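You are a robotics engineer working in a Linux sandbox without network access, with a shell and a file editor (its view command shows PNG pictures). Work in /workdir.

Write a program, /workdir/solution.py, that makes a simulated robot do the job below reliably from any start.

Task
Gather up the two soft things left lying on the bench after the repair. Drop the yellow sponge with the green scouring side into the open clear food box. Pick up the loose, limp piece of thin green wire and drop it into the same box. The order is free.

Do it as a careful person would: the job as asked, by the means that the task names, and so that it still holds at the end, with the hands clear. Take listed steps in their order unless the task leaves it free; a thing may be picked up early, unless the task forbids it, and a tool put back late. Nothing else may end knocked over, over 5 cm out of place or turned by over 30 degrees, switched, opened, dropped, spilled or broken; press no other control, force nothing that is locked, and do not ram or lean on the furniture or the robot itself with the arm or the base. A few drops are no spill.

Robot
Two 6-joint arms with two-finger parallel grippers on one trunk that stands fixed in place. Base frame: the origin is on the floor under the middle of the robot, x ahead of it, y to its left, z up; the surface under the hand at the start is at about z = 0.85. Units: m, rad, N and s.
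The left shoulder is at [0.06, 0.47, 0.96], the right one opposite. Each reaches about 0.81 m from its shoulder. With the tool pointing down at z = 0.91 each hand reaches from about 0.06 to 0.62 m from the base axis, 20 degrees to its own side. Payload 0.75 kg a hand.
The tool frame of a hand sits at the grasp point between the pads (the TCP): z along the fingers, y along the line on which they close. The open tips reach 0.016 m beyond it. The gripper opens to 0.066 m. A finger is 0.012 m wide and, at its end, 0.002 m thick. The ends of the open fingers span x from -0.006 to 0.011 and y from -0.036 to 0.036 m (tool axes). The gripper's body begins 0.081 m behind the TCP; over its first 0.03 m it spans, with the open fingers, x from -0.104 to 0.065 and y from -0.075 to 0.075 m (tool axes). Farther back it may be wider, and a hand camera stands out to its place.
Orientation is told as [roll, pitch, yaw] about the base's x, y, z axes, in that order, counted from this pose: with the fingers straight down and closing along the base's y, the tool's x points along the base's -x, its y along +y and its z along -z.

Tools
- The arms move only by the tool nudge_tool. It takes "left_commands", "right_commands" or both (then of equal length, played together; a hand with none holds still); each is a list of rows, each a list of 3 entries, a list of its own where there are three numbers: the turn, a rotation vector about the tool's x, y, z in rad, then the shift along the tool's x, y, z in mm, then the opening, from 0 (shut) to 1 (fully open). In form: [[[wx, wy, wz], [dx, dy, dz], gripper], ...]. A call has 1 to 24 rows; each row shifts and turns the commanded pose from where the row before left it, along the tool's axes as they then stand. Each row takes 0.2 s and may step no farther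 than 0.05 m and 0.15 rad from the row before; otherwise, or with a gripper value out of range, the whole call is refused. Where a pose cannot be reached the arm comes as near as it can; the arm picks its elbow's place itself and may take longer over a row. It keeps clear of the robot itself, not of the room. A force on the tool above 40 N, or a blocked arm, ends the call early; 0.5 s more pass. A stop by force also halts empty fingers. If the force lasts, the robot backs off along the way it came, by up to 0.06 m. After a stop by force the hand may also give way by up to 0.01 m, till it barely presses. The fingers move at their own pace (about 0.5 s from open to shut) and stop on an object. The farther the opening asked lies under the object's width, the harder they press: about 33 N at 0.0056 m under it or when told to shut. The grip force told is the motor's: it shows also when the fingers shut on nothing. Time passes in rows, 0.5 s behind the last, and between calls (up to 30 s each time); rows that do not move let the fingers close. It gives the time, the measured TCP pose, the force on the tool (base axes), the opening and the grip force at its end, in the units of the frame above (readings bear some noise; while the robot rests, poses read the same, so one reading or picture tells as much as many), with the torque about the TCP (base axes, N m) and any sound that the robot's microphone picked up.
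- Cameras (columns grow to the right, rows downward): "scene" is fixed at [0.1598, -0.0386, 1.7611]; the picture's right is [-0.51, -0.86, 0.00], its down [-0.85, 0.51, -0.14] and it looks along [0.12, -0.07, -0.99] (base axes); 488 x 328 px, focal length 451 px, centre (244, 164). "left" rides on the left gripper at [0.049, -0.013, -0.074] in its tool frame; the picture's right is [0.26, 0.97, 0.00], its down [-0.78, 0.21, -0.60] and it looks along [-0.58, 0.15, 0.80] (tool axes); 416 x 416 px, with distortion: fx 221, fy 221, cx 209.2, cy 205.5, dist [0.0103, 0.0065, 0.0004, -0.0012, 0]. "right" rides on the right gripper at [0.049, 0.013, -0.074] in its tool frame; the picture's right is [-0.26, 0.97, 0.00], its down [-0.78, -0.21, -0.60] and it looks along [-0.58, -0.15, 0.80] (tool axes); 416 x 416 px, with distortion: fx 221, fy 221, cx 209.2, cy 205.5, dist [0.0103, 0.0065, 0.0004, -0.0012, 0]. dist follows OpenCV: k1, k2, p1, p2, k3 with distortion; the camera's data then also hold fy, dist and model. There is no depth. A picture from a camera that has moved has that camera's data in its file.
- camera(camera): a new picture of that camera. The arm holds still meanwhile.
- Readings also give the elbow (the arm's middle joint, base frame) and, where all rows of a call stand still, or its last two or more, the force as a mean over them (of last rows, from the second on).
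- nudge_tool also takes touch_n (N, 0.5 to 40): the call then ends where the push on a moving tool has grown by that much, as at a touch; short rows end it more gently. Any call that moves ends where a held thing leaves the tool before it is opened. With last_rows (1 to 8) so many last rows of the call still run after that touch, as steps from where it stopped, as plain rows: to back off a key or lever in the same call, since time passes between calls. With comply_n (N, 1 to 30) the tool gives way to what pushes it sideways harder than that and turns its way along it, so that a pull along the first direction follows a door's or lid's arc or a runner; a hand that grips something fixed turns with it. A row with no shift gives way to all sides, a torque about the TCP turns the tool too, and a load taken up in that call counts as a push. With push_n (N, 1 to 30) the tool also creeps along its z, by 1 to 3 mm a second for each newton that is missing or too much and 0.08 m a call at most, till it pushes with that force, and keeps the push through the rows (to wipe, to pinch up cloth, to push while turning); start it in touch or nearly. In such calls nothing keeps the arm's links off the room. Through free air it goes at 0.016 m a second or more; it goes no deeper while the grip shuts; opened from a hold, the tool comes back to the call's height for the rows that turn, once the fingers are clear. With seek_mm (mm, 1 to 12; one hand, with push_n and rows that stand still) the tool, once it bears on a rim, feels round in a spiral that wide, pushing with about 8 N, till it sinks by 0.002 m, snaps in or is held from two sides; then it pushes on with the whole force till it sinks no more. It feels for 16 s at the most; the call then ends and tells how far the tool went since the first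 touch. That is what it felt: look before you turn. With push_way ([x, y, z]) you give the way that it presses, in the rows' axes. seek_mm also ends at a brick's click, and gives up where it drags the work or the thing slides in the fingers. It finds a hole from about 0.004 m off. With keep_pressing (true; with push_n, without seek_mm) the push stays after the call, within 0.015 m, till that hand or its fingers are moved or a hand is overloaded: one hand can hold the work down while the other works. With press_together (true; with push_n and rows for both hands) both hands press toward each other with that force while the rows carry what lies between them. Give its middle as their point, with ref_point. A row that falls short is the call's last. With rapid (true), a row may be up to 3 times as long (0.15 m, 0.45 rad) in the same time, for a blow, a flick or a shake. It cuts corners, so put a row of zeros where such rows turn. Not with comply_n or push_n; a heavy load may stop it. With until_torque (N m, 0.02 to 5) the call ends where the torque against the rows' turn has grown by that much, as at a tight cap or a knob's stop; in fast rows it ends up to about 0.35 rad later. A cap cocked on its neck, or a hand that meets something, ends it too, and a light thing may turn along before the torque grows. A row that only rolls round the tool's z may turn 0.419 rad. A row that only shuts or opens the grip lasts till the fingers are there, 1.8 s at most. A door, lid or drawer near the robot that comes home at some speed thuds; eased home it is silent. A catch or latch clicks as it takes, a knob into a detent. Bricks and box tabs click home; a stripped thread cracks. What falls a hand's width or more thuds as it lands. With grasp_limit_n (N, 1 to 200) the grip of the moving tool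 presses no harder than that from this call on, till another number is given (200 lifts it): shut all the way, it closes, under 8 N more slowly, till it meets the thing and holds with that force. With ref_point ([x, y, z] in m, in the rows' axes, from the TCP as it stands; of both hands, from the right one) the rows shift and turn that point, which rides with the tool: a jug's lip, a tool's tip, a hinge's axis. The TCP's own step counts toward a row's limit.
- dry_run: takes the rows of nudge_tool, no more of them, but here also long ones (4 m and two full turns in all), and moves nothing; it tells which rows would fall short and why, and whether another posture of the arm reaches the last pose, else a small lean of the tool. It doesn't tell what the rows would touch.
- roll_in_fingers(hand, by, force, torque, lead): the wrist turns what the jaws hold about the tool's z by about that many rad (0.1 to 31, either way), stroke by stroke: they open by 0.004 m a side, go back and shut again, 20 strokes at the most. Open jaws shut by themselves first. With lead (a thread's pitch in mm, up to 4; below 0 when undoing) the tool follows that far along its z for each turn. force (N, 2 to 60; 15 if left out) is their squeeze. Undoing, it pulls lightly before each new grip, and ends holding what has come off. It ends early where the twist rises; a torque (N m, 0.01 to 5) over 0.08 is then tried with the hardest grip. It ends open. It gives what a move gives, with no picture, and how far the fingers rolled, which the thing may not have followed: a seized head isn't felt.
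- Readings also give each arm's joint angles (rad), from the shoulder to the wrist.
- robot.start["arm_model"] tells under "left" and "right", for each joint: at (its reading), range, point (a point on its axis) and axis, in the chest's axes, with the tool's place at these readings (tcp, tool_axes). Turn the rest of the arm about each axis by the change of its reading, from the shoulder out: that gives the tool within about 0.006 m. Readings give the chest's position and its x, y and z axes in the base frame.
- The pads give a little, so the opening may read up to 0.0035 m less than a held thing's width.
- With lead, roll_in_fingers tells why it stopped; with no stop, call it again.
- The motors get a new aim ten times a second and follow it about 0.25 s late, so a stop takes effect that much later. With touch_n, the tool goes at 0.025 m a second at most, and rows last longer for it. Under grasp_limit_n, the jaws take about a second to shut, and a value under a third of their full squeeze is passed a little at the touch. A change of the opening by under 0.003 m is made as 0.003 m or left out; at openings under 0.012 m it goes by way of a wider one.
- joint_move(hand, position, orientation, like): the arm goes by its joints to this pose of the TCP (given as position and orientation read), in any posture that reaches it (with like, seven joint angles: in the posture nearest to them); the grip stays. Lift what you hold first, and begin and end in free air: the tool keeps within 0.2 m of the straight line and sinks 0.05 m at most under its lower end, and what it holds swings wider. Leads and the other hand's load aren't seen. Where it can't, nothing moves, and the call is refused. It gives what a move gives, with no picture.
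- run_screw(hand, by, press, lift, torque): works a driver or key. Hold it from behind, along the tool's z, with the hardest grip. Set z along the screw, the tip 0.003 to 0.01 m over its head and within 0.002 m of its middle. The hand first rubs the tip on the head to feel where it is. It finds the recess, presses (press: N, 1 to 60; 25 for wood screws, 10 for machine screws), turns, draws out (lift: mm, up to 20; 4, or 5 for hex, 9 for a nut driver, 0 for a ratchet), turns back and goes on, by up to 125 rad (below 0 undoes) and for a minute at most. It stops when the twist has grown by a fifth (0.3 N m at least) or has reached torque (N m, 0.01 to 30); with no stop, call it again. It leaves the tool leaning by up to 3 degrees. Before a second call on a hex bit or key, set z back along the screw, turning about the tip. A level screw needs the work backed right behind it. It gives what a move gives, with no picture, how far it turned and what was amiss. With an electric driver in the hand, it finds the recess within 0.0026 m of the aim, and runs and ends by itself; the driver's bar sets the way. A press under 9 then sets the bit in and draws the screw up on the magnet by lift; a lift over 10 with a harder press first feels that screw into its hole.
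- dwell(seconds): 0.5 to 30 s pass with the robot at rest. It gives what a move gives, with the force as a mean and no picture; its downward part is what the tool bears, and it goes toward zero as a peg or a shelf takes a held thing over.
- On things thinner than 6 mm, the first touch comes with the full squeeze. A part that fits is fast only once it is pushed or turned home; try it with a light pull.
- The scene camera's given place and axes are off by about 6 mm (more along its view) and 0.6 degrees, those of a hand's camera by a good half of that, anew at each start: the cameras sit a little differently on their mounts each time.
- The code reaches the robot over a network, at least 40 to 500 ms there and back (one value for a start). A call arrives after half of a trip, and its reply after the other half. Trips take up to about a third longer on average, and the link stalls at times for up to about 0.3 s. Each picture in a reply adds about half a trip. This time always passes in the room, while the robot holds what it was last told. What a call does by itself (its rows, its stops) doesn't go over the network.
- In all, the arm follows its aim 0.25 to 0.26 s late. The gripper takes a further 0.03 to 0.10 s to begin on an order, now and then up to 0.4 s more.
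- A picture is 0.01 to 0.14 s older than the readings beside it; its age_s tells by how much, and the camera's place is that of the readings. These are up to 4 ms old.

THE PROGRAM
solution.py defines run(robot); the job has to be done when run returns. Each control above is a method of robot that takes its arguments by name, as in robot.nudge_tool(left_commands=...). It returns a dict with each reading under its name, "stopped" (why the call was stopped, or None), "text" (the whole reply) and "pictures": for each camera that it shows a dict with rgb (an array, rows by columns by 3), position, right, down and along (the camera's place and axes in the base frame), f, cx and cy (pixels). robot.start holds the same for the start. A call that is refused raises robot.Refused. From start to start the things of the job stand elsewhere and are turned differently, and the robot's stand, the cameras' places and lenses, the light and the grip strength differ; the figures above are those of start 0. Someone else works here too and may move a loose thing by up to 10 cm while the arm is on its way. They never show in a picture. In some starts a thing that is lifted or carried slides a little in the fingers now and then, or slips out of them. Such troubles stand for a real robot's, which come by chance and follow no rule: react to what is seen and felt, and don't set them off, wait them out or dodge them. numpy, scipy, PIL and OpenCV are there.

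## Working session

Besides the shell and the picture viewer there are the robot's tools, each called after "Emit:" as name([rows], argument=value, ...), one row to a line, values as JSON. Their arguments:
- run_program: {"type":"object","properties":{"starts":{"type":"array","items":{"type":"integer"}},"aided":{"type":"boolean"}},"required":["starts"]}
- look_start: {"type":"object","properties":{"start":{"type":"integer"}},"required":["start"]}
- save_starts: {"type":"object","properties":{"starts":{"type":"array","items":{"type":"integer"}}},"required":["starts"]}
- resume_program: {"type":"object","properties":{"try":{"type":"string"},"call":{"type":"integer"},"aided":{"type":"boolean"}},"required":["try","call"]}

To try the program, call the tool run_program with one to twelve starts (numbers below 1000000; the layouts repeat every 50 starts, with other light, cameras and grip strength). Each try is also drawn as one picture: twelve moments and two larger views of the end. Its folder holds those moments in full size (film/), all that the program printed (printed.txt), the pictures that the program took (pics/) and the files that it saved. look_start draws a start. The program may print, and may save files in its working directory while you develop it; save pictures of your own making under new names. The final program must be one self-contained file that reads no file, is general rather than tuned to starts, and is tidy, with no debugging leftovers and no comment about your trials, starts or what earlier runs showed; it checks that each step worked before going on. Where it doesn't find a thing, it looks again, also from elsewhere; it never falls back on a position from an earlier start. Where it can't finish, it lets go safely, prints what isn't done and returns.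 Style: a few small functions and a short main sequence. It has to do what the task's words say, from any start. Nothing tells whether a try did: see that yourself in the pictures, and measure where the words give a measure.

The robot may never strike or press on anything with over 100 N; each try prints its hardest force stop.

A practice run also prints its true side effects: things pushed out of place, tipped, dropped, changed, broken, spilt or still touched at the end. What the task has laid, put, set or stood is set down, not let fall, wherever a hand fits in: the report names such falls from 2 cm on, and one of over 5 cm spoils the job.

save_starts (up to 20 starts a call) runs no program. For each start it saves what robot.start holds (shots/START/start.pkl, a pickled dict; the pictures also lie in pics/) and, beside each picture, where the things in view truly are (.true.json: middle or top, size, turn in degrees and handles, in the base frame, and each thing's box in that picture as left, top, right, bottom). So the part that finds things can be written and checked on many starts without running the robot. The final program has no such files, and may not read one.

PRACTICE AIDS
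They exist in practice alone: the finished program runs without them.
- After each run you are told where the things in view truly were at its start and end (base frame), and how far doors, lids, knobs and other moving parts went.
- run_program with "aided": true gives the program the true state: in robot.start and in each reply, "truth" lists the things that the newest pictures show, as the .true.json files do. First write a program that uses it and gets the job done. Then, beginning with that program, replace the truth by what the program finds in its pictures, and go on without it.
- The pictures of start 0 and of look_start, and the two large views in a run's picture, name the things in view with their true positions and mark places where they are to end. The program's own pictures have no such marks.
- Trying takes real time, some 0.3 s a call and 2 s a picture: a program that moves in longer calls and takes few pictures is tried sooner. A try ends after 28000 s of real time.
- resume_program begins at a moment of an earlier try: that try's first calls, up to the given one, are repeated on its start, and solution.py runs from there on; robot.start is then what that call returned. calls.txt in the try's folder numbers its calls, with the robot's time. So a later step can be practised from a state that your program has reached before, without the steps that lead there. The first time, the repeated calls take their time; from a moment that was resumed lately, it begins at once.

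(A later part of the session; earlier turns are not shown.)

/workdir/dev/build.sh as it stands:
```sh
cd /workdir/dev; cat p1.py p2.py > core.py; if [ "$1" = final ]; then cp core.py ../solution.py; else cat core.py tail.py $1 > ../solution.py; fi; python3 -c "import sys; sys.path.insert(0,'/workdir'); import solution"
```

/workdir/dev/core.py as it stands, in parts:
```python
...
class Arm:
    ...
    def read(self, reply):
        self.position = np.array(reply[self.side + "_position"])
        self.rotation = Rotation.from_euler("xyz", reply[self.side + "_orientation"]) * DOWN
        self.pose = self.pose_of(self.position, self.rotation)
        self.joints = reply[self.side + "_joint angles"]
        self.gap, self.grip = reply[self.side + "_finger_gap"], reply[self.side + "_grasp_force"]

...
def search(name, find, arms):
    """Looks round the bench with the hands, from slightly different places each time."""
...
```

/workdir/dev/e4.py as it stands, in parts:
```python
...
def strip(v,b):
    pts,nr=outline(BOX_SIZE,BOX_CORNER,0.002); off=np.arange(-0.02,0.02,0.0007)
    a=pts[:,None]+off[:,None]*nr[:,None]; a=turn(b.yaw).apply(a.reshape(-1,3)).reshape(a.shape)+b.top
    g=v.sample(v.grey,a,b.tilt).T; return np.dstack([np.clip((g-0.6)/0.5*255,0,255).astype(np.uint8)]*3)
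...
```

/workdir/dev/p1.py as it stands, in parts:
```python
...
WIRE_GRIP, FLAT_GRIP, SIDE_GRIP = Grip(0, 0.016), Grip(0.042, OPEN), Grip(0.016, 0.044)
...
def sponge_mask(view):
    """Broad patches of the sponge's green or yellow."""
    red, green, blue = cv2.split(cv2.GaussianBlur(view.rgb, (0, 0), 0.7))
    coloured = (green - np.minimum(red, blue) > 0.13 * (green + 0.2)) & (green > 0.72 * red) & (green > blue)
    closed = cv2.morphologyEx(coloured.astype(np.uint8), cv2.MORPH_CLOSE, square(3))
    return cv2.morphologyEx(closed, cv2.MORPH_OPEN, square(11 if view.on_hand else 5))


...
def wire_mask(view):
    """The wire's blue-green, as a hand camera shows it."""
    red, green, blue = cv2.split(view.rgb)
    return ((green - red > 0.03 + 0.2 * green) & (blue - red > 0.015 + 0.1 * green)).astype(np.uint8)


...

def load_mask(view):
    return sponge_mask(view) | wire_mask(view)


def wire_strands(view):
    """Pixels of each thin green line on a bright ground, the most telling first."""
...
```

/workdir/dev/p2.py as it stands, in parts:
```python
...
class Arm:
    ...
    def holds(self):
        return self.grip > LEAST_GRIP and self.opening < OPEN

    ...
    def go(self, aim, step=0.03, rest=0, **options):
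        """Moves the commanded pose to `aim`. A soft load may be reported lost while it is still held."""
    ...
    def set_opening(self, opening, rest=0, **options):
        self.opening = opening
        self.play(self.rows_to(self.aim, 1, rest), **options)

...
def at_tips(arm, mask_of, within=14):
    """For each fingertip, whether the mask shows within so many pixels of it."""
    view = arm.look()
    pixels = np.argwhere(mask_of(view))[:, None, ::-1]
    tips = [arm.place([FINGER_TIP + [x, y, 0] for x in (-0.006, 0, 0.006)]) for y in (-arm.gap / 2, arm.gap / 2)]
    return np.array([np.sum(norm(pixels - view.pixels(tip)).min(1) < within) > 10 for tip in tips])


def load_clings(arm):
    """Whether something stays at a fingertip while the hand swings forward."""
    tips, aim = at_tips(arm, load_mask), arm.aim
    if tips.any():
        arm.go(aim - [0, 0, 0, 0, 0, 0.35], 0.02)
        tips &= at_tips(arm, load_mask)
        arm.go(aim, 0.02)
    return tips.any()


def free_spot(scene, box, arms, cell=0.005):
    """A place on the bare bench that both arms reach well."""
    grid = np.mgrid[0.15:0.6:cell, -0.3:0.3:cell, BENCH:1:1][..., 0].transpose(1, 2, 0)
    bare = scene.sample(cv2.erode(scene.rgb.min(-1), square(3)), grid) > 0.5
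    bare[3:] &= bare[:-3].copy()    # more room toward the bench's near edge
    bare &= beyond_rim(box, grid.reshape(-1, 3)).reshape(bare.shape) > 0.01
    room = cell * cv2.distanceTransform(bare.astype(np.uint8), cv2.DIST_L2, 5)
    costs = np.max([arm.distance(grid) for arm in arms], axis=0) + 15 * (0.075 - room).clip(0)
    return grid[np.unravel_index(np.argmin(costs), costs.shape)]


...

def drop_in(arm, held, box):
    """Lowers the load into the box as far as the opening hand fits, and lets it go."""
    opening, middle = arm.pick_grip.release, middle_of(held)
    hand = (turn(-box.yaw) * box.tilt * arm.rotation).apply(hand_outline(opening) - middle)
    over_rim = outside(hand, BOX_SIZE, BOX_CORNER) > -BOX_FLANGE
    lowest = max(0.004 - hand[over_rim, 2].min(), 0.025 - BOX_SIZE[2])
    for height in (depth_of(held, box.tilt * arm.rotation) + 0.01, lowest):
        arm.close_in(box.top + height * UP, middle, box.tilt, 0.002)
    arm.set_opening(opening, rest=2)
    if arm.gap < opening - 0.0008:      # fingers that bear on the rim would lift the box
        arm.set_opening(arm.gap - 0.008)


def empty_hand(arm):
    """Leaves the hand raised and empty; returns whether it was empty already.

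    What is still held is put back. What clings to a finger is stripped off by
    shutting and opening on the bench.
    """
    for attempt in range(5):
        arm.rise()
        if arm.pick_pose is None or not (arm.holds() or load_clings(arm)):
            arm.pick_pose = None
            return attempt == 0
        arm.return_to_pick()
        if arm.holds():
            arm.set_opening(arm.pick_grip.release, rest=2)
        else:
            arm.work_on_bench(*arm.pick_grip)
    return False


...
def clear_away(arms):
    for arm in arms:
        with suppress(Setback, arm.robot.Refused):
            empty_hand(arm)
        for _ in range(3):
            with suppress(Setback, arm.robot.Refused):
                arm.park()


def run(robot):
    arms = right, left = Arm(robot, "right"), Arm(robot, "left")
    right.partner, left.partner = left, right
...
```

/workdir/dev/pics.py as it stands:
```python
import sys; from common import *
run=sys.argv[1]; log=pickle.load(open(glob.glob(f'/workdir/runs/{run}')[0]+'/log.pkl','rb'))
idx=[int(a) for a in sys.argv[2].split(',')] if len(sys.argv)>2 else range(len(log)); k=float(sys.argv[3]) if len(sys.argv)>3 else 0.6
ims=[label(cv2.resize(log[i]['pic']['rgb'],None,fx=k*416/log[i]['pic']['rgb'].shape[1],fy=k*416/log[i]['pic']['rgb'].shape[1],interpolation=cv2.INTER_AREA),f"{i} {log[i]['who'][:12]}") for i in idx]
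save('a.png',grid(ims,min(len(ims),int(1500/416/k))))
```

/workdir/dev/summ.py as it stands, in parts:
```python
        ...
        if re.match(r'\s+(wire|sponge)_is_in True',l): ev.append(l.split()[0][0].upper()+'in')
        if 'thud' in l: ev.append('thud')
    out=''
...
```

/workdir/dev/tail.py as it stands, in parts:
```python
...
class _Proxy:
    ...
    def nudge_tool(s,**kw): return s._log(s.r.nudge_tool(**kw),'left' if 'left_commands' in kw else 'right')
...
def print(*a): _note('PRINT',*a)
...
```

View /workdir/runs/048_start304/film.png

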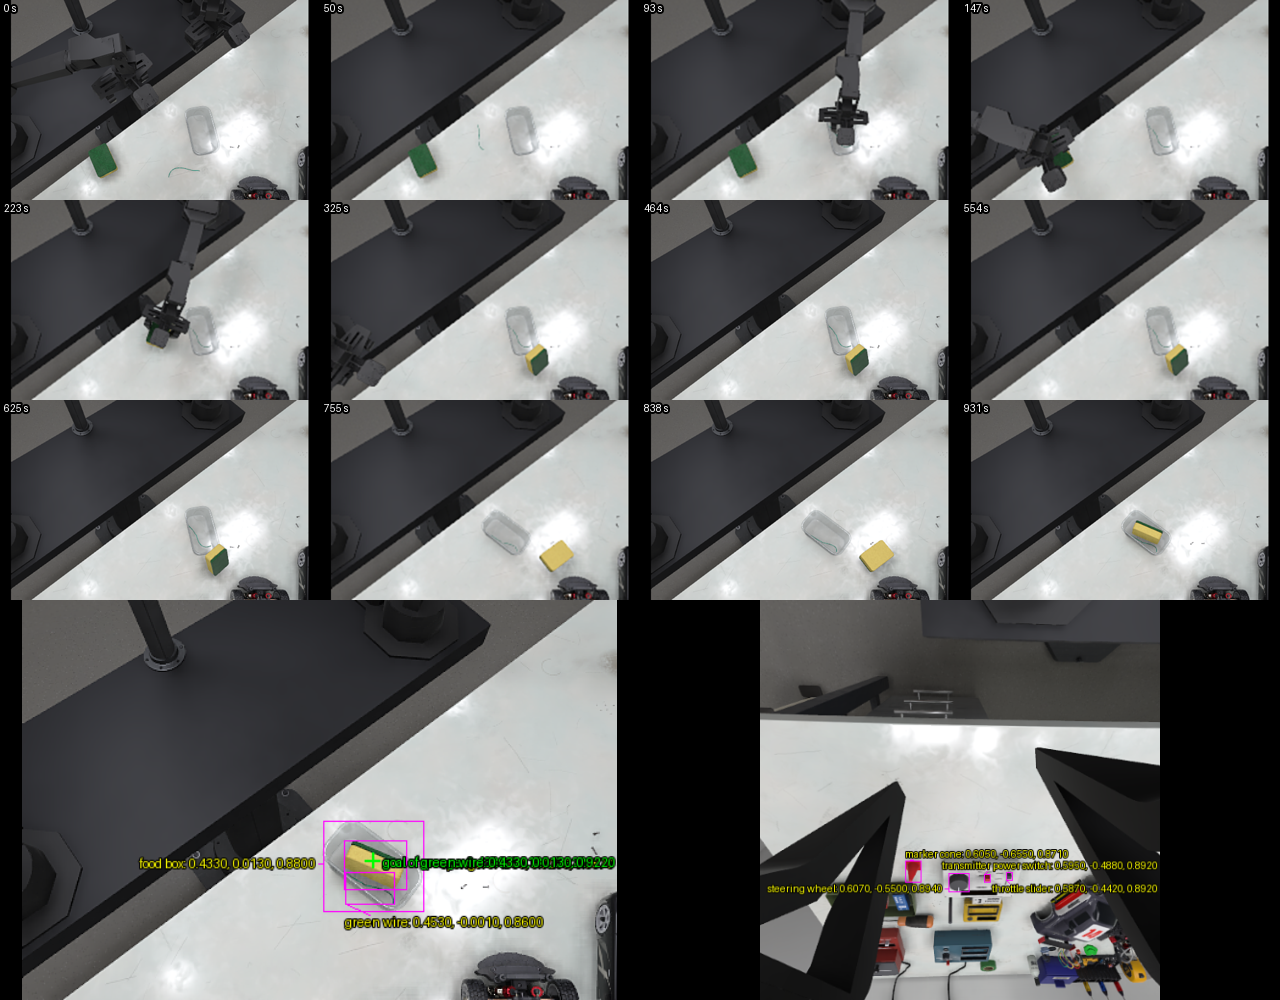

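```bash
cd /workdir/dev; awk '/ t20[0-9]\./{f=1} / t26[0-9]\./{f=0} f' ../runs/048_start304/notes.txt | cut -c1-200
```

```text
113 t200.6 l look_at<examine_sponge [ 395.8  -13.6 1012.4] [  19    0 -146] Fz -8.5 gap 0.0658 0.0  
114 PIC 30 left look_at<examine_sponge
     find_sponge top[371 -36 879] yaw120.1 tilt[ 0.4 -1.6] h32 s0.96
115 t204.8 l straddle<pick_sponge [372.9 -29.7 943. ] [ -7 -13 -60] Fz 2.7 gap 0.0658 0.0  
116 PIC 31 left straddle<pick_sponge
     find_sponge top[375 -39 882] yaw119.6 tilt[ 0.4 -2.5] h32 s0.92
117 t206.8 l straddle<pick_sponge [377.  -33.6 939.1] [ -9 -14 -59] Fz 2.5 gap 0.0658 0.1  
118 t208.0 l straddle<pick_sponge [377.4 -33.2 919.7] [ -9 -12 -59] Fz -4.9 gap 0.0658 0.1  
119 PIC 32 left straddle<pick_sponge
     find_sponge top[375 -39 883] yaw119.7 tilt[ 0.1 -2.5] h32 s0.90
120 t210.1 l close_in<straddle [378.4 -34.9 907.5] [ -9 -13 -59] Fz 5.9 gap 0.0658 0.0  
121 t211.3 l close_in<straddle [378.2 -34.1 903.9] [ -9 -12 -59] Fz 3.6 gap 0.0658 0.0  
122 t212.4 l close_in<straddle [378.1 -35.  902.5] [ -9 -12 -59] Fz 6.7 gap 0.0658 0.1  
123 t213.6 l close_in<straddle [376.8 -33.7 896.8] [ -9 -12 -59] Fz 6.0 gap 0.0661 0.1  
124 t214.8 l close_in<straddle [373.9 -35.6 896.9] [-10 -12 -59] Fz 5.2 gap 0.0658 0.1  
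      TRUE sponge (0.371, -0.045, 0.866) 0.882
125 t216.0 l close_in<straddle [371.6 -36.2 896.1] [-10 -12 -59] Fz -2.9 gap 0.0661 0.6  
      TRUE sponge (0.37, -0.046, 0.866) 0.882
126 t217.1 l close_in<straddle [372.3 -37.3 896.2] [-10 -12 -59] Fz -0.5 gap 0.0658 0.1  
127 t218.3 l close_in<straddle [373.4 -38.2 895.1] [-10 -13 -59] Fz 4.0 gap 0.0658 0.0  
128 t219.5 l close_in<straddle [372.8 -37.5 889. ] [-10 -13 -59] Fz 5.5 gap 0.0661 0.5  
129 PIC 33 left edge_caught<pick_sponge
     find_sponge top[372 -41 883] yaw121.0 tilt[ 0.2 -2.5] h32 s0.79
130 t221.6 l close_in<pick_sponge [372.9 -41.2 884. ] [-11 -13 -59] Fz 4.5 gap 0.0661 0.8  
      TRUE sponge (0.369, -0.048, 0.866) 0.882
131 t222.8 l close_in<pick_sponge [372.5 -41.5 879.7] [-11 -13 -59] Fz 6.2 gap 0.0661 0.2  
132 t224.0 l close_in<pick_sponge [372.1 -41.2 877.3] [-11 -13 -59] Fz 6.1 gap 0.0661 0.3  
133 t226.1 l set_opening<pick_sponge [371.5 -41.7 876.1] [-12 -13 -58] Fz -0.2 gap 0.0441 5.2 stopped in row 1 (left hand): the held thing left the tool; the commanded pose is now the measured one ['s
      TRUE sponge (0.368, -0.049, 0.867) 0.883
134 t228.9 l rise<pick_sponge [371.8 -40.3 973.8] [  0 -18 -60] Fz -9.8 gap 0.0427 5.8  
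      TRUE sponge (0.369, -0.049, 0.964) 0.99
     refine_box top[463  56 910] yaw149.2 tilt[0. 0.] h60 s0.99
135 t231.6 l carry<deliver [457.7  62.9 977. ] [ -1 -11 -34] Fz -7.8 gap 0.0427 5.1  
      TRUE sponge (0.456, 0.056, 0.968) 0.99
136 PIC 34 scene look_from_above<deliver
      TRUE sponge (0.457, 0.056, 0.968) 0.99
     refine_box top[462  55 910] yaw149.9 tilt[-0.  0.] h60 s0.47
137 t233.6 l close_in<drop_in [461.6  63.5 965.3] [ -1 -12 -33] Fz 4.1 gap 0.0427 6.2  
      TRUE sponge (0.46, 0.057, 0.956) 0.978
138 t234.8 l close_in<drop_in [460.5  63.6 957.2] [ -1 -12 -33] Fz 4.9 gap 0.0427 5.5  
      TRUE sponge (0.459, 0.057, 0.948) 0.97
139 t236.1 l close_in<drop_in [460.9  63.6 956.2] [ -1 -12 -33] Fz 4.7 gap 0.0427 5.7  
      TRUE sponge (0.46, 0.056, 0.947) 0.969
140 t237.5 l close_in<drop_in [460.   63.5 940.7] [ -1 -12 -34] Fz 3.7 gap 0.0427 6.6  
      TRUE sponge (0.459, 0.057, 0.932) 0.953
141 t238.7 l close_in<drop_in [460.5  63.2 938.4] [ -1 -12 -34] Fz 4.5 gap 0.0427 6.0  
      TRUE sponge (0.459, 0.056, 0.929) 0.951
142 t239.8 l close_in<drop_in [459.9  63.7 934.4] [ -1 -12 -34] Fz 3.8 gap 0.0427 5.6  
      TRUE sponge (0.459, 0.057, 0.925) 0.947
143 t241.9 l set_opening<drop_in [459.9  63.8 934.3] [ -1 -12 -34] Fz 0.0 gap 0.0658 0.1  
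      TRUE sponge (0.46, 0.056, 0.916) 0.933
144 t243.5 l rise<empty_hand [459.3  64.4 982.5] [ -1 -11 -33] Fz -8.7 gap 0.0658 0.0  
      TRUE sponge (0.462, 0.055, 0.963) 0.98
145 PIC 35 left at_tips<load_clings
      TRUE sponge (0.462, 0.055, 0.964) 0.981
     at_tips [ True  True]
146 t245.9 l load_clings<empty_hand [ 522.5   65.2 1007.3] [ 11 -27 -37] Fz -5.6 gap 0.0658 0.2  
      TRUE sponge (0.564, 0.033, 0.899) 0.949
147 PIC 36 left at_tips<load_clings
      TRUE sponge (0.563, 0.031, 0.899) 0.947
     at_tips [ True False]
148 t248.3 l load_clings<empty_hand [461.9  64.3 987.6] [ -1 -12 -33] Fz -0.2 gap 0.0658 0.0  
149 t250.3 l return_to_pick<empty_hand [371.4 -37.2 997.7] [  0 -20 -60] Fz -7.7 gap 0.0658 0.1  
150 t253.4 l return_to_pick<empty_hand [371.4 -43.8 908.9] [-11 -15 -59] Fz 5.1 gap 0.0658 0.1  
151 t256.2 l work_on_bench<empty_hand [372.8 -48.1 881. ] [-11 -14 -58] Fz 1.6 gap 0.0658 0.2  
152 t258.5 l set_opening<work_on_bench [373.5 -50.9 874.3] [-11 -14 -58] Fz 7.5 gap 0.0416 0.1  
```

```bash
cd /workdir/dev; cat > stick.py <<'E'
import glob,re,numpy as np
n=0; out=[]
for d in sorted(glob.glob('/workdir/runs/0[34]*')):
    try: L=open(d+'/notes.txt').read().split('\n')
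    except Exception: continue
    z=None; prev=None
    for i,l in enumerate(L):
        m=re.match(r'\s+TRUE sponge \(([^)]*)\)(.*)',l)
        if m: z=eval(m.group(1))[2]
        if re.search(r'set_opening<(drop_in|set_down)',l) and z and z>0.88 and float(re.search(r'gap ([\d.]+)',l).group(1))>0.04:
            zs=[]; 
            for k in L[i+1:i+8]:
                m=re.match(r'\s+TRUE sponge \(([^)]*)\)(.*)',k)
                if m: zs.append((eval(m.group(1))[2],m.group(2).strip()))
                if 'PIC' in k: break
            n+=1
            pose=re.search(r'\] (\[[^\]]*\])',l).group(1)
            out.append((d.split('/')[-1],l.split()[0],l.split()[3],pose,z,zs))
print(n)
for o in out:
    if o[5] and (o[5][-1][0]>0.876 or o[5][0][0]>0.88): print(o)
E
python3 stick.py; python3 pics.py 048_start304 32,33,35,36 0.9
```

```text
214
('031_start16', '117', 'set_opening<set_down', '[ 0  0 92]', 0.884, [(0.867, '0.883'), (0.954, '0.974')])
('031_start17', '129', 'set_opening<set_down', '[  0   0 -20]', 0.884, [(0.868, '0.886'), (0.95, '0.974')])
('031_start17', '238', 'set_opening<set_down', '[   6  -14 -121]', 0.881, [(0.866, '0.882'), (0.935, '0.967')])
('033_start56', '62', 'set_opening<drop_in', '[  4 -27  28]', 0.917, [(0.892, '0.925'), (0.943, '0.98')])
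('033_start62', '103', 'set_opening<drop_in', '[-3 -4 56]', 0.908, [(0.871, '0.888'), (0.936, '0.954')])
('034_start59', '168', 'set_opening<set_down', '[ -6  -7 124]', 0.898, [(0.876, '0.903'), (0.938, '0.968')])
('040_start116', '70', 'set_opening<drop_in', '[ 18 -38   7]', 0.927, [(0.903, '0.953'), (0.896, '0.937')])
('041_start176', '63', 'set_opening<drop_in', '[ -1 -19  57]', 0.911, [(0.874, '0.89'), (0.923, '0.941')])
('042_start157', '66', 'set_opening<drop_in', '[ -1 -19  75]', 0.92, [(0.888, '0.921')])
('042_start216', '96', 'set_opening<set_down', '[-13 -14 127]', 0.919, [(0.883, '0.915')])
('042_start216', '134', 'set_opening<drop_in', '[-10 -43   9]', 0.908, [(0.887, '0.92'), (0.923, '0.966')])
('044_start158', '63', 'set_opening<drop_in', '[-11 -20 121]', 0.917, [(0.885, '0.916')])
('044_start178', '73', 'set_opening<drop_in', '[ -2 -11 111]', 0.914, [(0.89, '0.91'), (0.888, '0.922')])
('048_start304', '143', 'set_opening<drop_in', '[ -1 -12 -34]', 0.925, [(0.916, '0.933'), (0.963, '0.98')])
('048_start304', '513', 'set_opening<drop_in', '[-15 -49  41]', 0.948, [(0.887, '0.92'), (0.887, '0.919')])
```

View /workdir/view/a.png

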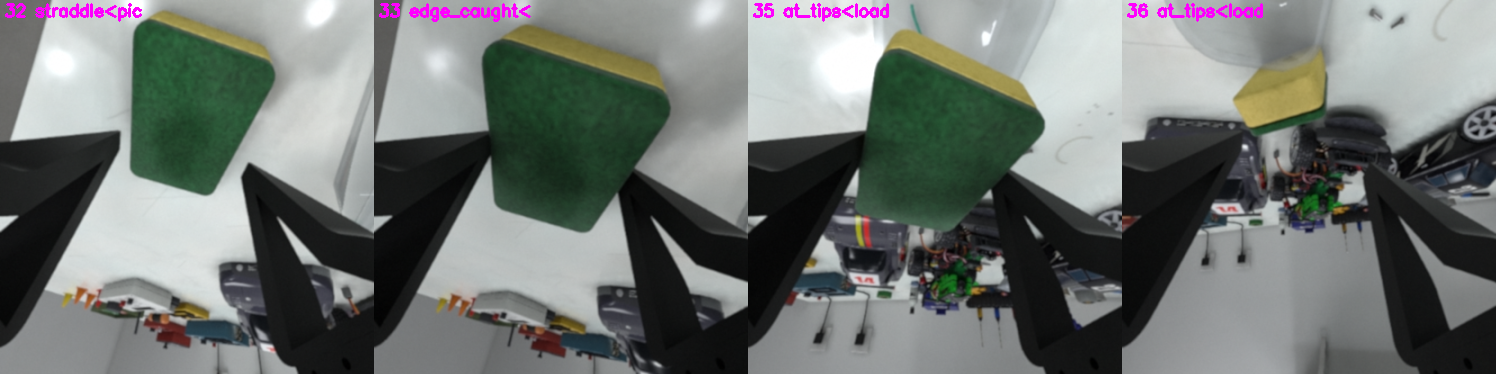

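```bash
cd /workdir/dev; sed -n 84,96p ../runs/047_start1087/calls.txt; ls ../runs/047_start1087/pics | grep -E '^(09|10).*png'; sed -n 141,146p ../runs/048_start304/calls.txt; cat > ../solution.py <<'E'
def run(robot):
    s=robot.start
    side=min(('left','right'),key=lambda d:s[d+'_position'][2])
    def tell(tag,r):
        t=[(t['centre'],t.get('top_z')) for t in r.get('truth') or [] if t['name']=='sponge']
        print(tag,r[side+'_position'],r[side+'_finger_gap'],r[side+'_grasp_force'],t,r.get('stopped'))
    tell('start',s)
    def op(g,n=1): return robot.nudge_tool(**{side+'_commands':[[[0,0,0],[0,0,0],g/0.066]]*n})
    for k in range(3):
        tell('shut',op(0.042)); tell('open',op(0.066,3))
E
```

```text
84 106.8 s nudge_tool
85 108.3 s nudge_tool
86 109.8 s nudge_tool
87 109.9 s camera
88 111.5 s nudge_tool
89 111.7 s camera
90 113.2 s nudge_tool
91 116.4 s nudge_tool
92 119.2 s nudge_tool
93 121.7 s nudge_tool
94 123.0 s nudge_tool
95 125.1 s nudge_tool
96 127.0 s nudge_tool
095_scene.png
103_right.png
105_right.png
141 238.7 s nudge_tool
142 239.8 s nudge_tool
143 241.9 s nudge_tool
144 243.5 s nudge_tool
145 243.9 s camera
146 245.9 s nudge_tool
```

Emit:
resume_program(try="048_start304", call=143, aided=true)

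```text
start 304: the program ran to its end; ended at 251 s after 6 calls; force stops 0; side effects: none; picture: runs/049_start304/film.png
truly, at the start (base frame, m): sponge middle [0.326, -0.251, 0.866]; food box middle [0.46, 0.059, 0.88], turned 150.0 degrees; green wire middle [0.513, -0.068, 0.851]
truly, at the end (base frame, m): sponge middle [0.463, 0.056, 0.872]; food box middle [0.46, 0.059, 0.88], turned 150.0 degrees; front left wheel middle [0.687, -0.002, 0.88], turned to -0.0 degrees (shut 0.0, open 360.0); suspension arm middle [0.714, 0.022, 0.874], turned to -0.0 degrees (shut 0.0, open 7.0); suspension arm middle [0.755, 0.071, 0.874], turned to -0.0 degrees (shut 0.0, open 7.0); steering knuckle middle [0.768, 0.097, 0.881], turned to 0.0 degrees (shut 0.0, open 16.0); front right wheel middle [0.773, 0.102, 0.88], turned to 0.0 degrees (shut 0.0, open 360.0); rally car chassis middle [0.803, -0.01, 0.911], turned -39.0 degrees; pickup wheel middle [0.743, 0.256, 0.878], turned to -0.0 degrees (shut 0.0, open 360.0); pickup wheel middle [0.839, 0.13, 0.878], turned to -0.0 degrees (shut 0.0, open 360.0); battery strap middle [0.859, 0.036, 0.881], turned to -0.0 degrees (shut 180.0, open 0.0); rear left wheel middle [0.826, -0.116, 0.88], turned to -0.0 degrees (shut 0.0, open 360.0); rally car shell middle [0.752, -0.193, 0.89], turned -27.0 degrees; battery lead middle [0.866, 0.019, 0.882], turned to -0.0 degrees (shut 0.0, open 30.0); transmitter power switch middle [0.595, -0.488, 0.892], slid to 0.0 (shut 0.0, open 0.012); model pickup middle [0.836, 0.228, 0.892], turned -53.0 degrees
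truly, parts that move: transmitter power switch slides from 0 (shut) to 12 (open) mm: 0 at the start, 0 to 0 on the way, 0 at the end; steering wheel turns from 0 (shut) to 90 (open) degrees: 45 at the start, 45 to 45 on the way, 45 at the end; front left wheel turns from 0 (shut) to 360 (open) degrees: -0 at the start, -0 to -0 on the way, -0 at the end; servo lead turns from 0 (shut) to 50 (open) degrees: -0 at the start, -0 to -0 on the way, -0 at the end; servo lead turns from 0 (shut) to 50 (open) degrees: 0 at the start, 0 to 0 on the way, 0 at the end; suspension arm turns from 0 (shut) to 7 (open) degrees: -0 at the start, -0 to -0 on the way, -0 at the end; suspension arm turns from 0 (shut) to 7 (open) degrees: -0 at the start, -0 to -0 on the way, -0 at the end; rear left wheel turns from 0 (shut) to 360 (open) degrees: -0 at the start, -0 to -0 on the way, -0 at the end
start [0.46, 0.0636, 0.9343] 0.0658 0.1 [([0.46, 0.056, 0.916], 0.933)] None
shut [0.46, 0.0636, 0.9343] 0.043 4.9 [([0.46, 0.056, 0.914], 0.931)] None
open [0.46, 0.0636, 0.9344] 0.0661 0.2 [([0.463, 0.056, 0.872], 0.89)] None
shut [0.46, 0.0636, 0.9344] 0.042 0.1 [([0.463, 0.056, 0.872], 0.89)] None
open [0.46, 0.0636, 0.9344] 0.0661 0.1 [([0.463, 0.056, 0.872], 0.89)] None
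shut [0.4593, 0.0632, 0.9344] 0.042 0.0 [([0.463, 0.056, 0.872], 0.89)] None
open [0.4593, 0.0633, 0.9344] 0.0661 0.1 [([0.463, 0.056, 0.872], 0.89)] None
```

```bash
cd /workdir/dev; sed -n 88,104p ../runs/047_start1087/calls.txt | tr '\n' ';'; grep -n camera ../runs/047_start1087/calls.txt | tr '\n' ';'
```

```text
88 111.5 s nudge_tool;89 111.7 s camera;90 113.2 s nudge_tool;91 116.4 s nudge_tool;92 119.2 s nudge_tool;93 121.7 s nudge_tool;94 123.0 s nudge_tool;95 125.1 s nudge_tool;96 127.0 s nudge_tool;97 127.1 s camera;98 128.7 s nudge_tool;99 128.9 s camera;100 130.6 s nudge_tool;101 133.2 s nudge_tool;102 134.1 s joint_move;103 134.3 s camera;104 140.0 s nudge_tool;5:5 7.7 s camera;7:7 12.8 s camera;9:9 16.0 s camera;11:11 17.9 s camera;15:15 20.9 s camera;20:20 29.3 s camera;22:22 32.4 s camera;24:24 35.6 s camera;26:26 39.5 s camera;35:35 49.9 s camera;37:37 51.7 s camera;40:40 55.0 s camera;43:43 59.8 s camera;45:45 65.0 s camera;47:47 68.8 s camera;49:49 71.2 s camera;52:52 73.3 s camera;61:61 81.0 s camera;63:63 83.5 s camera;66:66 85.6 s camera;74:74 92.3 s camera;80:80 102.4 s camera;87:87 109.9 s camera;89:89 111.7 s camera;97:97 127.1 s camera;99:99 128.9 s camera;103:103 134.3 s camera;105:105 140.2 s camera;107:107 144.3 s camera;109:109 146.7 s camera;112:112 148.9 s camera;118:118 153.8 s camera;124:124 165.0 s camera;131:131 172.7 s camera;133:133 174.1 s camera;136:136 179.5 s camera;
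```

Emit:
resume_program(try="047_start1087", call=85, aided=true)

```text
start 1087: the program ran to its end; ended at 117 s after 6 calls; force stops 0; side effects: none; picture: runs/050_start1087/film.png
truly, at the start (base frame, m): sponge middle [0.448, -0.379, 0.866]; food box middle [0.439, -0.118, 0.88], turned 111.0 degrees; green wire middle [0.563, -0.218, 0.851]
truly, at the end (base frame, m): sponge middle [0.408, -0.059, 0.872]; food box middle [0.407, -0.06, 0.88], turned 111.0 degrees; green wire middle [0.402, -0.071, 0.856]; front left wheel middle [0.737, -0.152, 0.88], turned to -0.0 degrees (shut 0.0, open 360.0); suspension arm middle [0.764, -0.128, 0.874], turned to -0.0 degrees (shut 0.0, open 7.0); suspension arm middle [0.805, -0.079, 0.874], turned to -0.0 degrees (shut 0.0, open 7.0); steering knuckle middle [0.818, -0.053, 0.881], turned to 0.0 degrees (shut 0.0, open 16.0); front right wheel middle [0.823, -0.048, 0.88], turned to 0.0 degrees (shut 0.0, open 360.0); pickup wheel middle [0.793, 0.106, 0.878], turned to -0.0 degrees (shut 0.0, open 360.0)
truly, parts that move: front left wheel turns from 0 (shut) to 360 (open) degrees: -0 at the start, -0 to -0 on the way, -0 at the end; suspension arm turns from 0 (shut) to 7 (open) degrees: -0 at the start, -0 to -0 on the way, -0 at the end; servo lead turns from 0 (shut) to 50 (open) degrees: -0 at the start, -0 to -0 on the way, -0 at the end; suspension arm turns from 0 (shut) to 7 (open) degrees: -0 at the start, -0 to -0 on the way, -0 at the end; steering knuckle turns from 0 (shut) to 16 (open) degrees: 0 at the start, 0 to 0 on the way, 0 at the end; front right wheel turns from 0 (shut) to 360 (open) degrees: 0 at the start, 0 to 0 on the way, 0 at the end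; motor fan turns from 0 (shut) to 360 (open) degrees: -0 at the start, -0 to -0 on the way, -0 at the end; rear left wheel turns from 0 (shut) to 360 (open) degrees: -0 at the start, -0 to -0 on the way, -0 at the end
start [0.4095, -0.0586, 0.9305] 0.0659 0.0 [([0.408, -0.057, 0.912], 0.93)] None
shut [0.4094, -0.0588, 0.9301] 0.0418 4.8 [([0.407, -0.058, 0.909], 0.928)] stopped in row 1 (right hand): the held thing left the tool; the commanded pose is now the measured one
open [0.4096, -0.0589, 0.9301] 0.0659 0.0 [([0.408, -0.059, 0.872], 0.89)] None
shut [0.4092, -0.0586, 0.93] 0.0418 0.0 [([0.408, -0.059, 0.872], 0.89)] None
open [0.4094, -0.0588, 0.9301] 0.0659 0.2 [([0.408, -0.059, 0.872], 0.89)] None
shut [0.4096, -0.059, 0.9301] 0.0418 0.1 [([0.408, -0.059, 0.872], 0.89)] None
open [0.4092, -0.0587, 0.93] 0.0659 0.1 [([0.408, -0.059, 0.872], 0.89)] None
```

```bash
cd /workdir/dev; cat > stick2.py <<'E'
import glob,re,numpy as np
R=[]
for d in sorted(glob.glob('/workdir/runs/04[2-8]*')):
    try: L=open(d+'/notes.txt').read().split('\n')
    except Exception: continue
    z=None
    for i,l in enumerate(L):
        m=re.match(r'\s+TRUE sponge \(([^)]*)\)(.*)',l)
        if m: z=eval(m.group(1))[2]
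        m=re.search(r'set_opening<(drop_in|set_down) \[([^\]]*)\] \[([^\]]*)\].*gap ([\d.]+)',l)
        if m and z and z>0.88 and float(m.group(4))>0.055:
            tz=float(m.group(2).split()[2]); r,p,_=np.radians([float(x) for x in m.group(3).split()])
            tip=tz-16*np.cos(p)*np.cos(r)-8*abs(np.sin(p))-33*abs(np.sin(r))
            R.append((m.group(1),tip,z,d.split('/')[-1],m.group(3),m.group(4)))
for k in('drop_in','set_down'):
    r=[x for x in R if x[0]==k]; print(k,len(r),np.percentile([x[1] for x in r],[0,5,25,50,75,100]).round(),np.percentile([x[2] for x in r],[0,5,25,50,75,100]))
    for x in sorted(r,key=lambda x:x[1])[:5]: print('  ',x)
print([x for x in R if float(x[5])<0.0652])
E
python3 stick2.py
```

```text
drop_in 59 [905. 908. 912. 915. 916. 918.] [0.908  0.9158 0.919  0.922  0.924  0.931 ]
   ('drop_in', np.float64(904.6820425431061), 0.914, '043_start167', ' -4  -9 -16', '0.0658')
   ('drop_in', np.float64(905.3253774027621), 0.914, '044_start178', ' -2 -11 111', '0.0655')
   ('drop_in', np.float64(906.3820425431062), 0.916, '044_start167', ' -4  -9 -16', '0.0655')
   ('drop_in', np.float64(907.7855224249647), 0.924, '045_start208', '-13 -16 120', '0.0655')
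   ('drop_in', np.float64(908.0243893835104), 0.923, '044_start177', '-20  -6 133', '0.0656')
set_down 10 [884. 885. 886. 887. 888. 892.] [0.89    0.89    0.89125 0.8935  0.8955  0.9    ]
   ('set_down', np.float64(883.9305507940744), 0.89, '043_start170', '  0  -2 119', '0.0659')
   ('set_down', np.float64(885.6570567746619), 0.891, '042_start204', ' -1  -2 121', '0.0658')
   ('set_down', np.float64(885.7628176259994), 0.89, '048_start304', '  0  -1 121', '0.0658')
   ('set_down', np.float64(886.9891522001558), 0.896, '042_start209', ' -6  -6 125', '0.0658')
   ('set_down', np.float64(887.3628176259995), 0.893, '044_start179', '  0   1 120', '0.0661')
[]
```

```bash
cd /workdir/dev; python3 - <<'E'
def sub(s,a,b):
    assert s.count(a)==1,(s.count(a),a)
    return s.replace(a,b)
s=open('p1.py').read()
s=sub(s,'''def load_mask(view):
    return sponge_mask(view) | wire_mask(view)


''','')
p1=s
s=open('p2.py').read()
s=sub(s,s[s.index("def load_clings("):s.index("def free_spot(")],'''def wire_clings(arm):
    """Whether the wire stays at a fingertip while the hand swings forward."""
    tips, aim = at_tips(arm, wire_mask), arm.aim
    if tips.any():
        arm.go(aim - [0, 0, 0, 0, 0, 0.35], 0.02)
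        tips &= at_tips(arm, wire_mask)
        arm.go(aim, 0.02)
    return tips.any()


''')
s=sub(s,'''def drop_in(arm, held, box):''','''def is_loaded(arm):
    """Whether the load is still there. The sponge can jam even between open fingers, so they feel for it."""
    if arm.pick_grip is WIRE_GRIP:
        return arm.holds() or wire_clings(arm)
    arm.set_opening(arm.pick_grip.shut)
    return arm.holds()


def drop_in(arm, held, box):''')
s=sub(s,'''    arm.set_opening(opening, rest=2)
    if arm.gap < opening - 0.0008:      # fingers that bear on the rim would lift the box
        arm.set_opening(arm.gap - 0.008)
''','''    for _ in range(3):
        arm.set_opening(opening, rest=2)
        if arm.gap < opening - 0.0008:  # fingers that bear on the rim would lift the box
            arm.set_opening(arm.gap - 0.008)
        if arm.pick_grip is not FLAT_GRIP or not is_loaded(arm):
            return
''')
s=sub(s,"if arm.pick_pose is None or not (arm.holds() or load_clings(arm)):","if arm.pick_pose is None or not is_loaded(arm):")
s=sub(s,"What is still held is put back. What clings to a finger is stripped off by\n    shutting and opening on the bench.","What is still held is put back. A wire that clings to a finger is stripped off\n    by shutting and opening on the bench.")
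open('p1.py','w').write(p1); open('p2.py','w').write(s)
s=open('summ.py').read()
s=sub(s,"        if 'thud' in l:","""        if 'is_loaded' in l and re.search(r'gap 0.0[1-5]\\d* (0\\.[6-9]|[1-9])',l): ev.append('JAM')
        if 'PIC' in l and 'locate_box' in l: ev.append('confirm')
        if 'thud' in l:""")
open('summ.py','w').write(s)
E
awk 'length>118' p1.py p2.py; grep -n "load_clings\|load_mask" p1.py p2.py tail.py; sh build.sh; sed -n '/^def is_loaded/,/^# ---/p' p2.py
```

```text
def is_loaded(arm):
    """Whether the load is still there. The sponge can jam even between open fingers, so they feel for it."""
    if arm.pick_grip is WIRE_GRIP:
        return arm.holds() or wire_clings(arm)
    arm.set_opening(arm.pick_grip.shut)
    return arm.holds()


def drop_in(arm, held, box):
    """Lowers the load into the box as far as the opening hand fits, and lets it go."""
    opening, middle = arm.pick_grip.release, middle_of(held)
    hand = (turn(-box.yaw) * box.tilt * arm.rotation).apply(hand_outline(opening) - middle)
    over_rim = outside(hand, BOX_SIZE, BOX_CORNER) > -BOX_FLANGE
    lowest = max(0.004 - hand[over_rim, 2].min(), 0.025 - BOX_SIZE[2])
    for height in (depth_of(held, box.tilt * arm.rotation) + 0.01, lowest):
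        arm.close_in(box.top + height * UP, middle, box.tilt, 0.002)
    for _ in range(3):
        arm.set_opening(opening, rest=2)
        if arm.gap < opening - 0.0008:  # fingers that bear on the rim would lift the box
            arm.set_opening(arm.gap - 0.008)
        if arm.pick_grip is not FLAT_GRIP or not is_loaded(arm):
            return


def empty_hand(arm):
    """Leaves the hand raised and empty; returns whether it was empty already.

    What is still held is put back. A wire that clings to a finger is stripped off
    by shutting and opening on the bench.
    """
    for attempt in range(5):
        arm.rise()
        if arm.pick_pose is None or not is_loaded(arm):
            arm.pick_pose = None
            return attempt == 0
        arm.return_to_pick()
        if arm.holds():
            arm.set_opening(arm.pick_grip.release, rest=2)
        else:
            arm.work_on_bench(*arm.pick_grip)
    return False


# ---------------------------------------------------------------- the job
```

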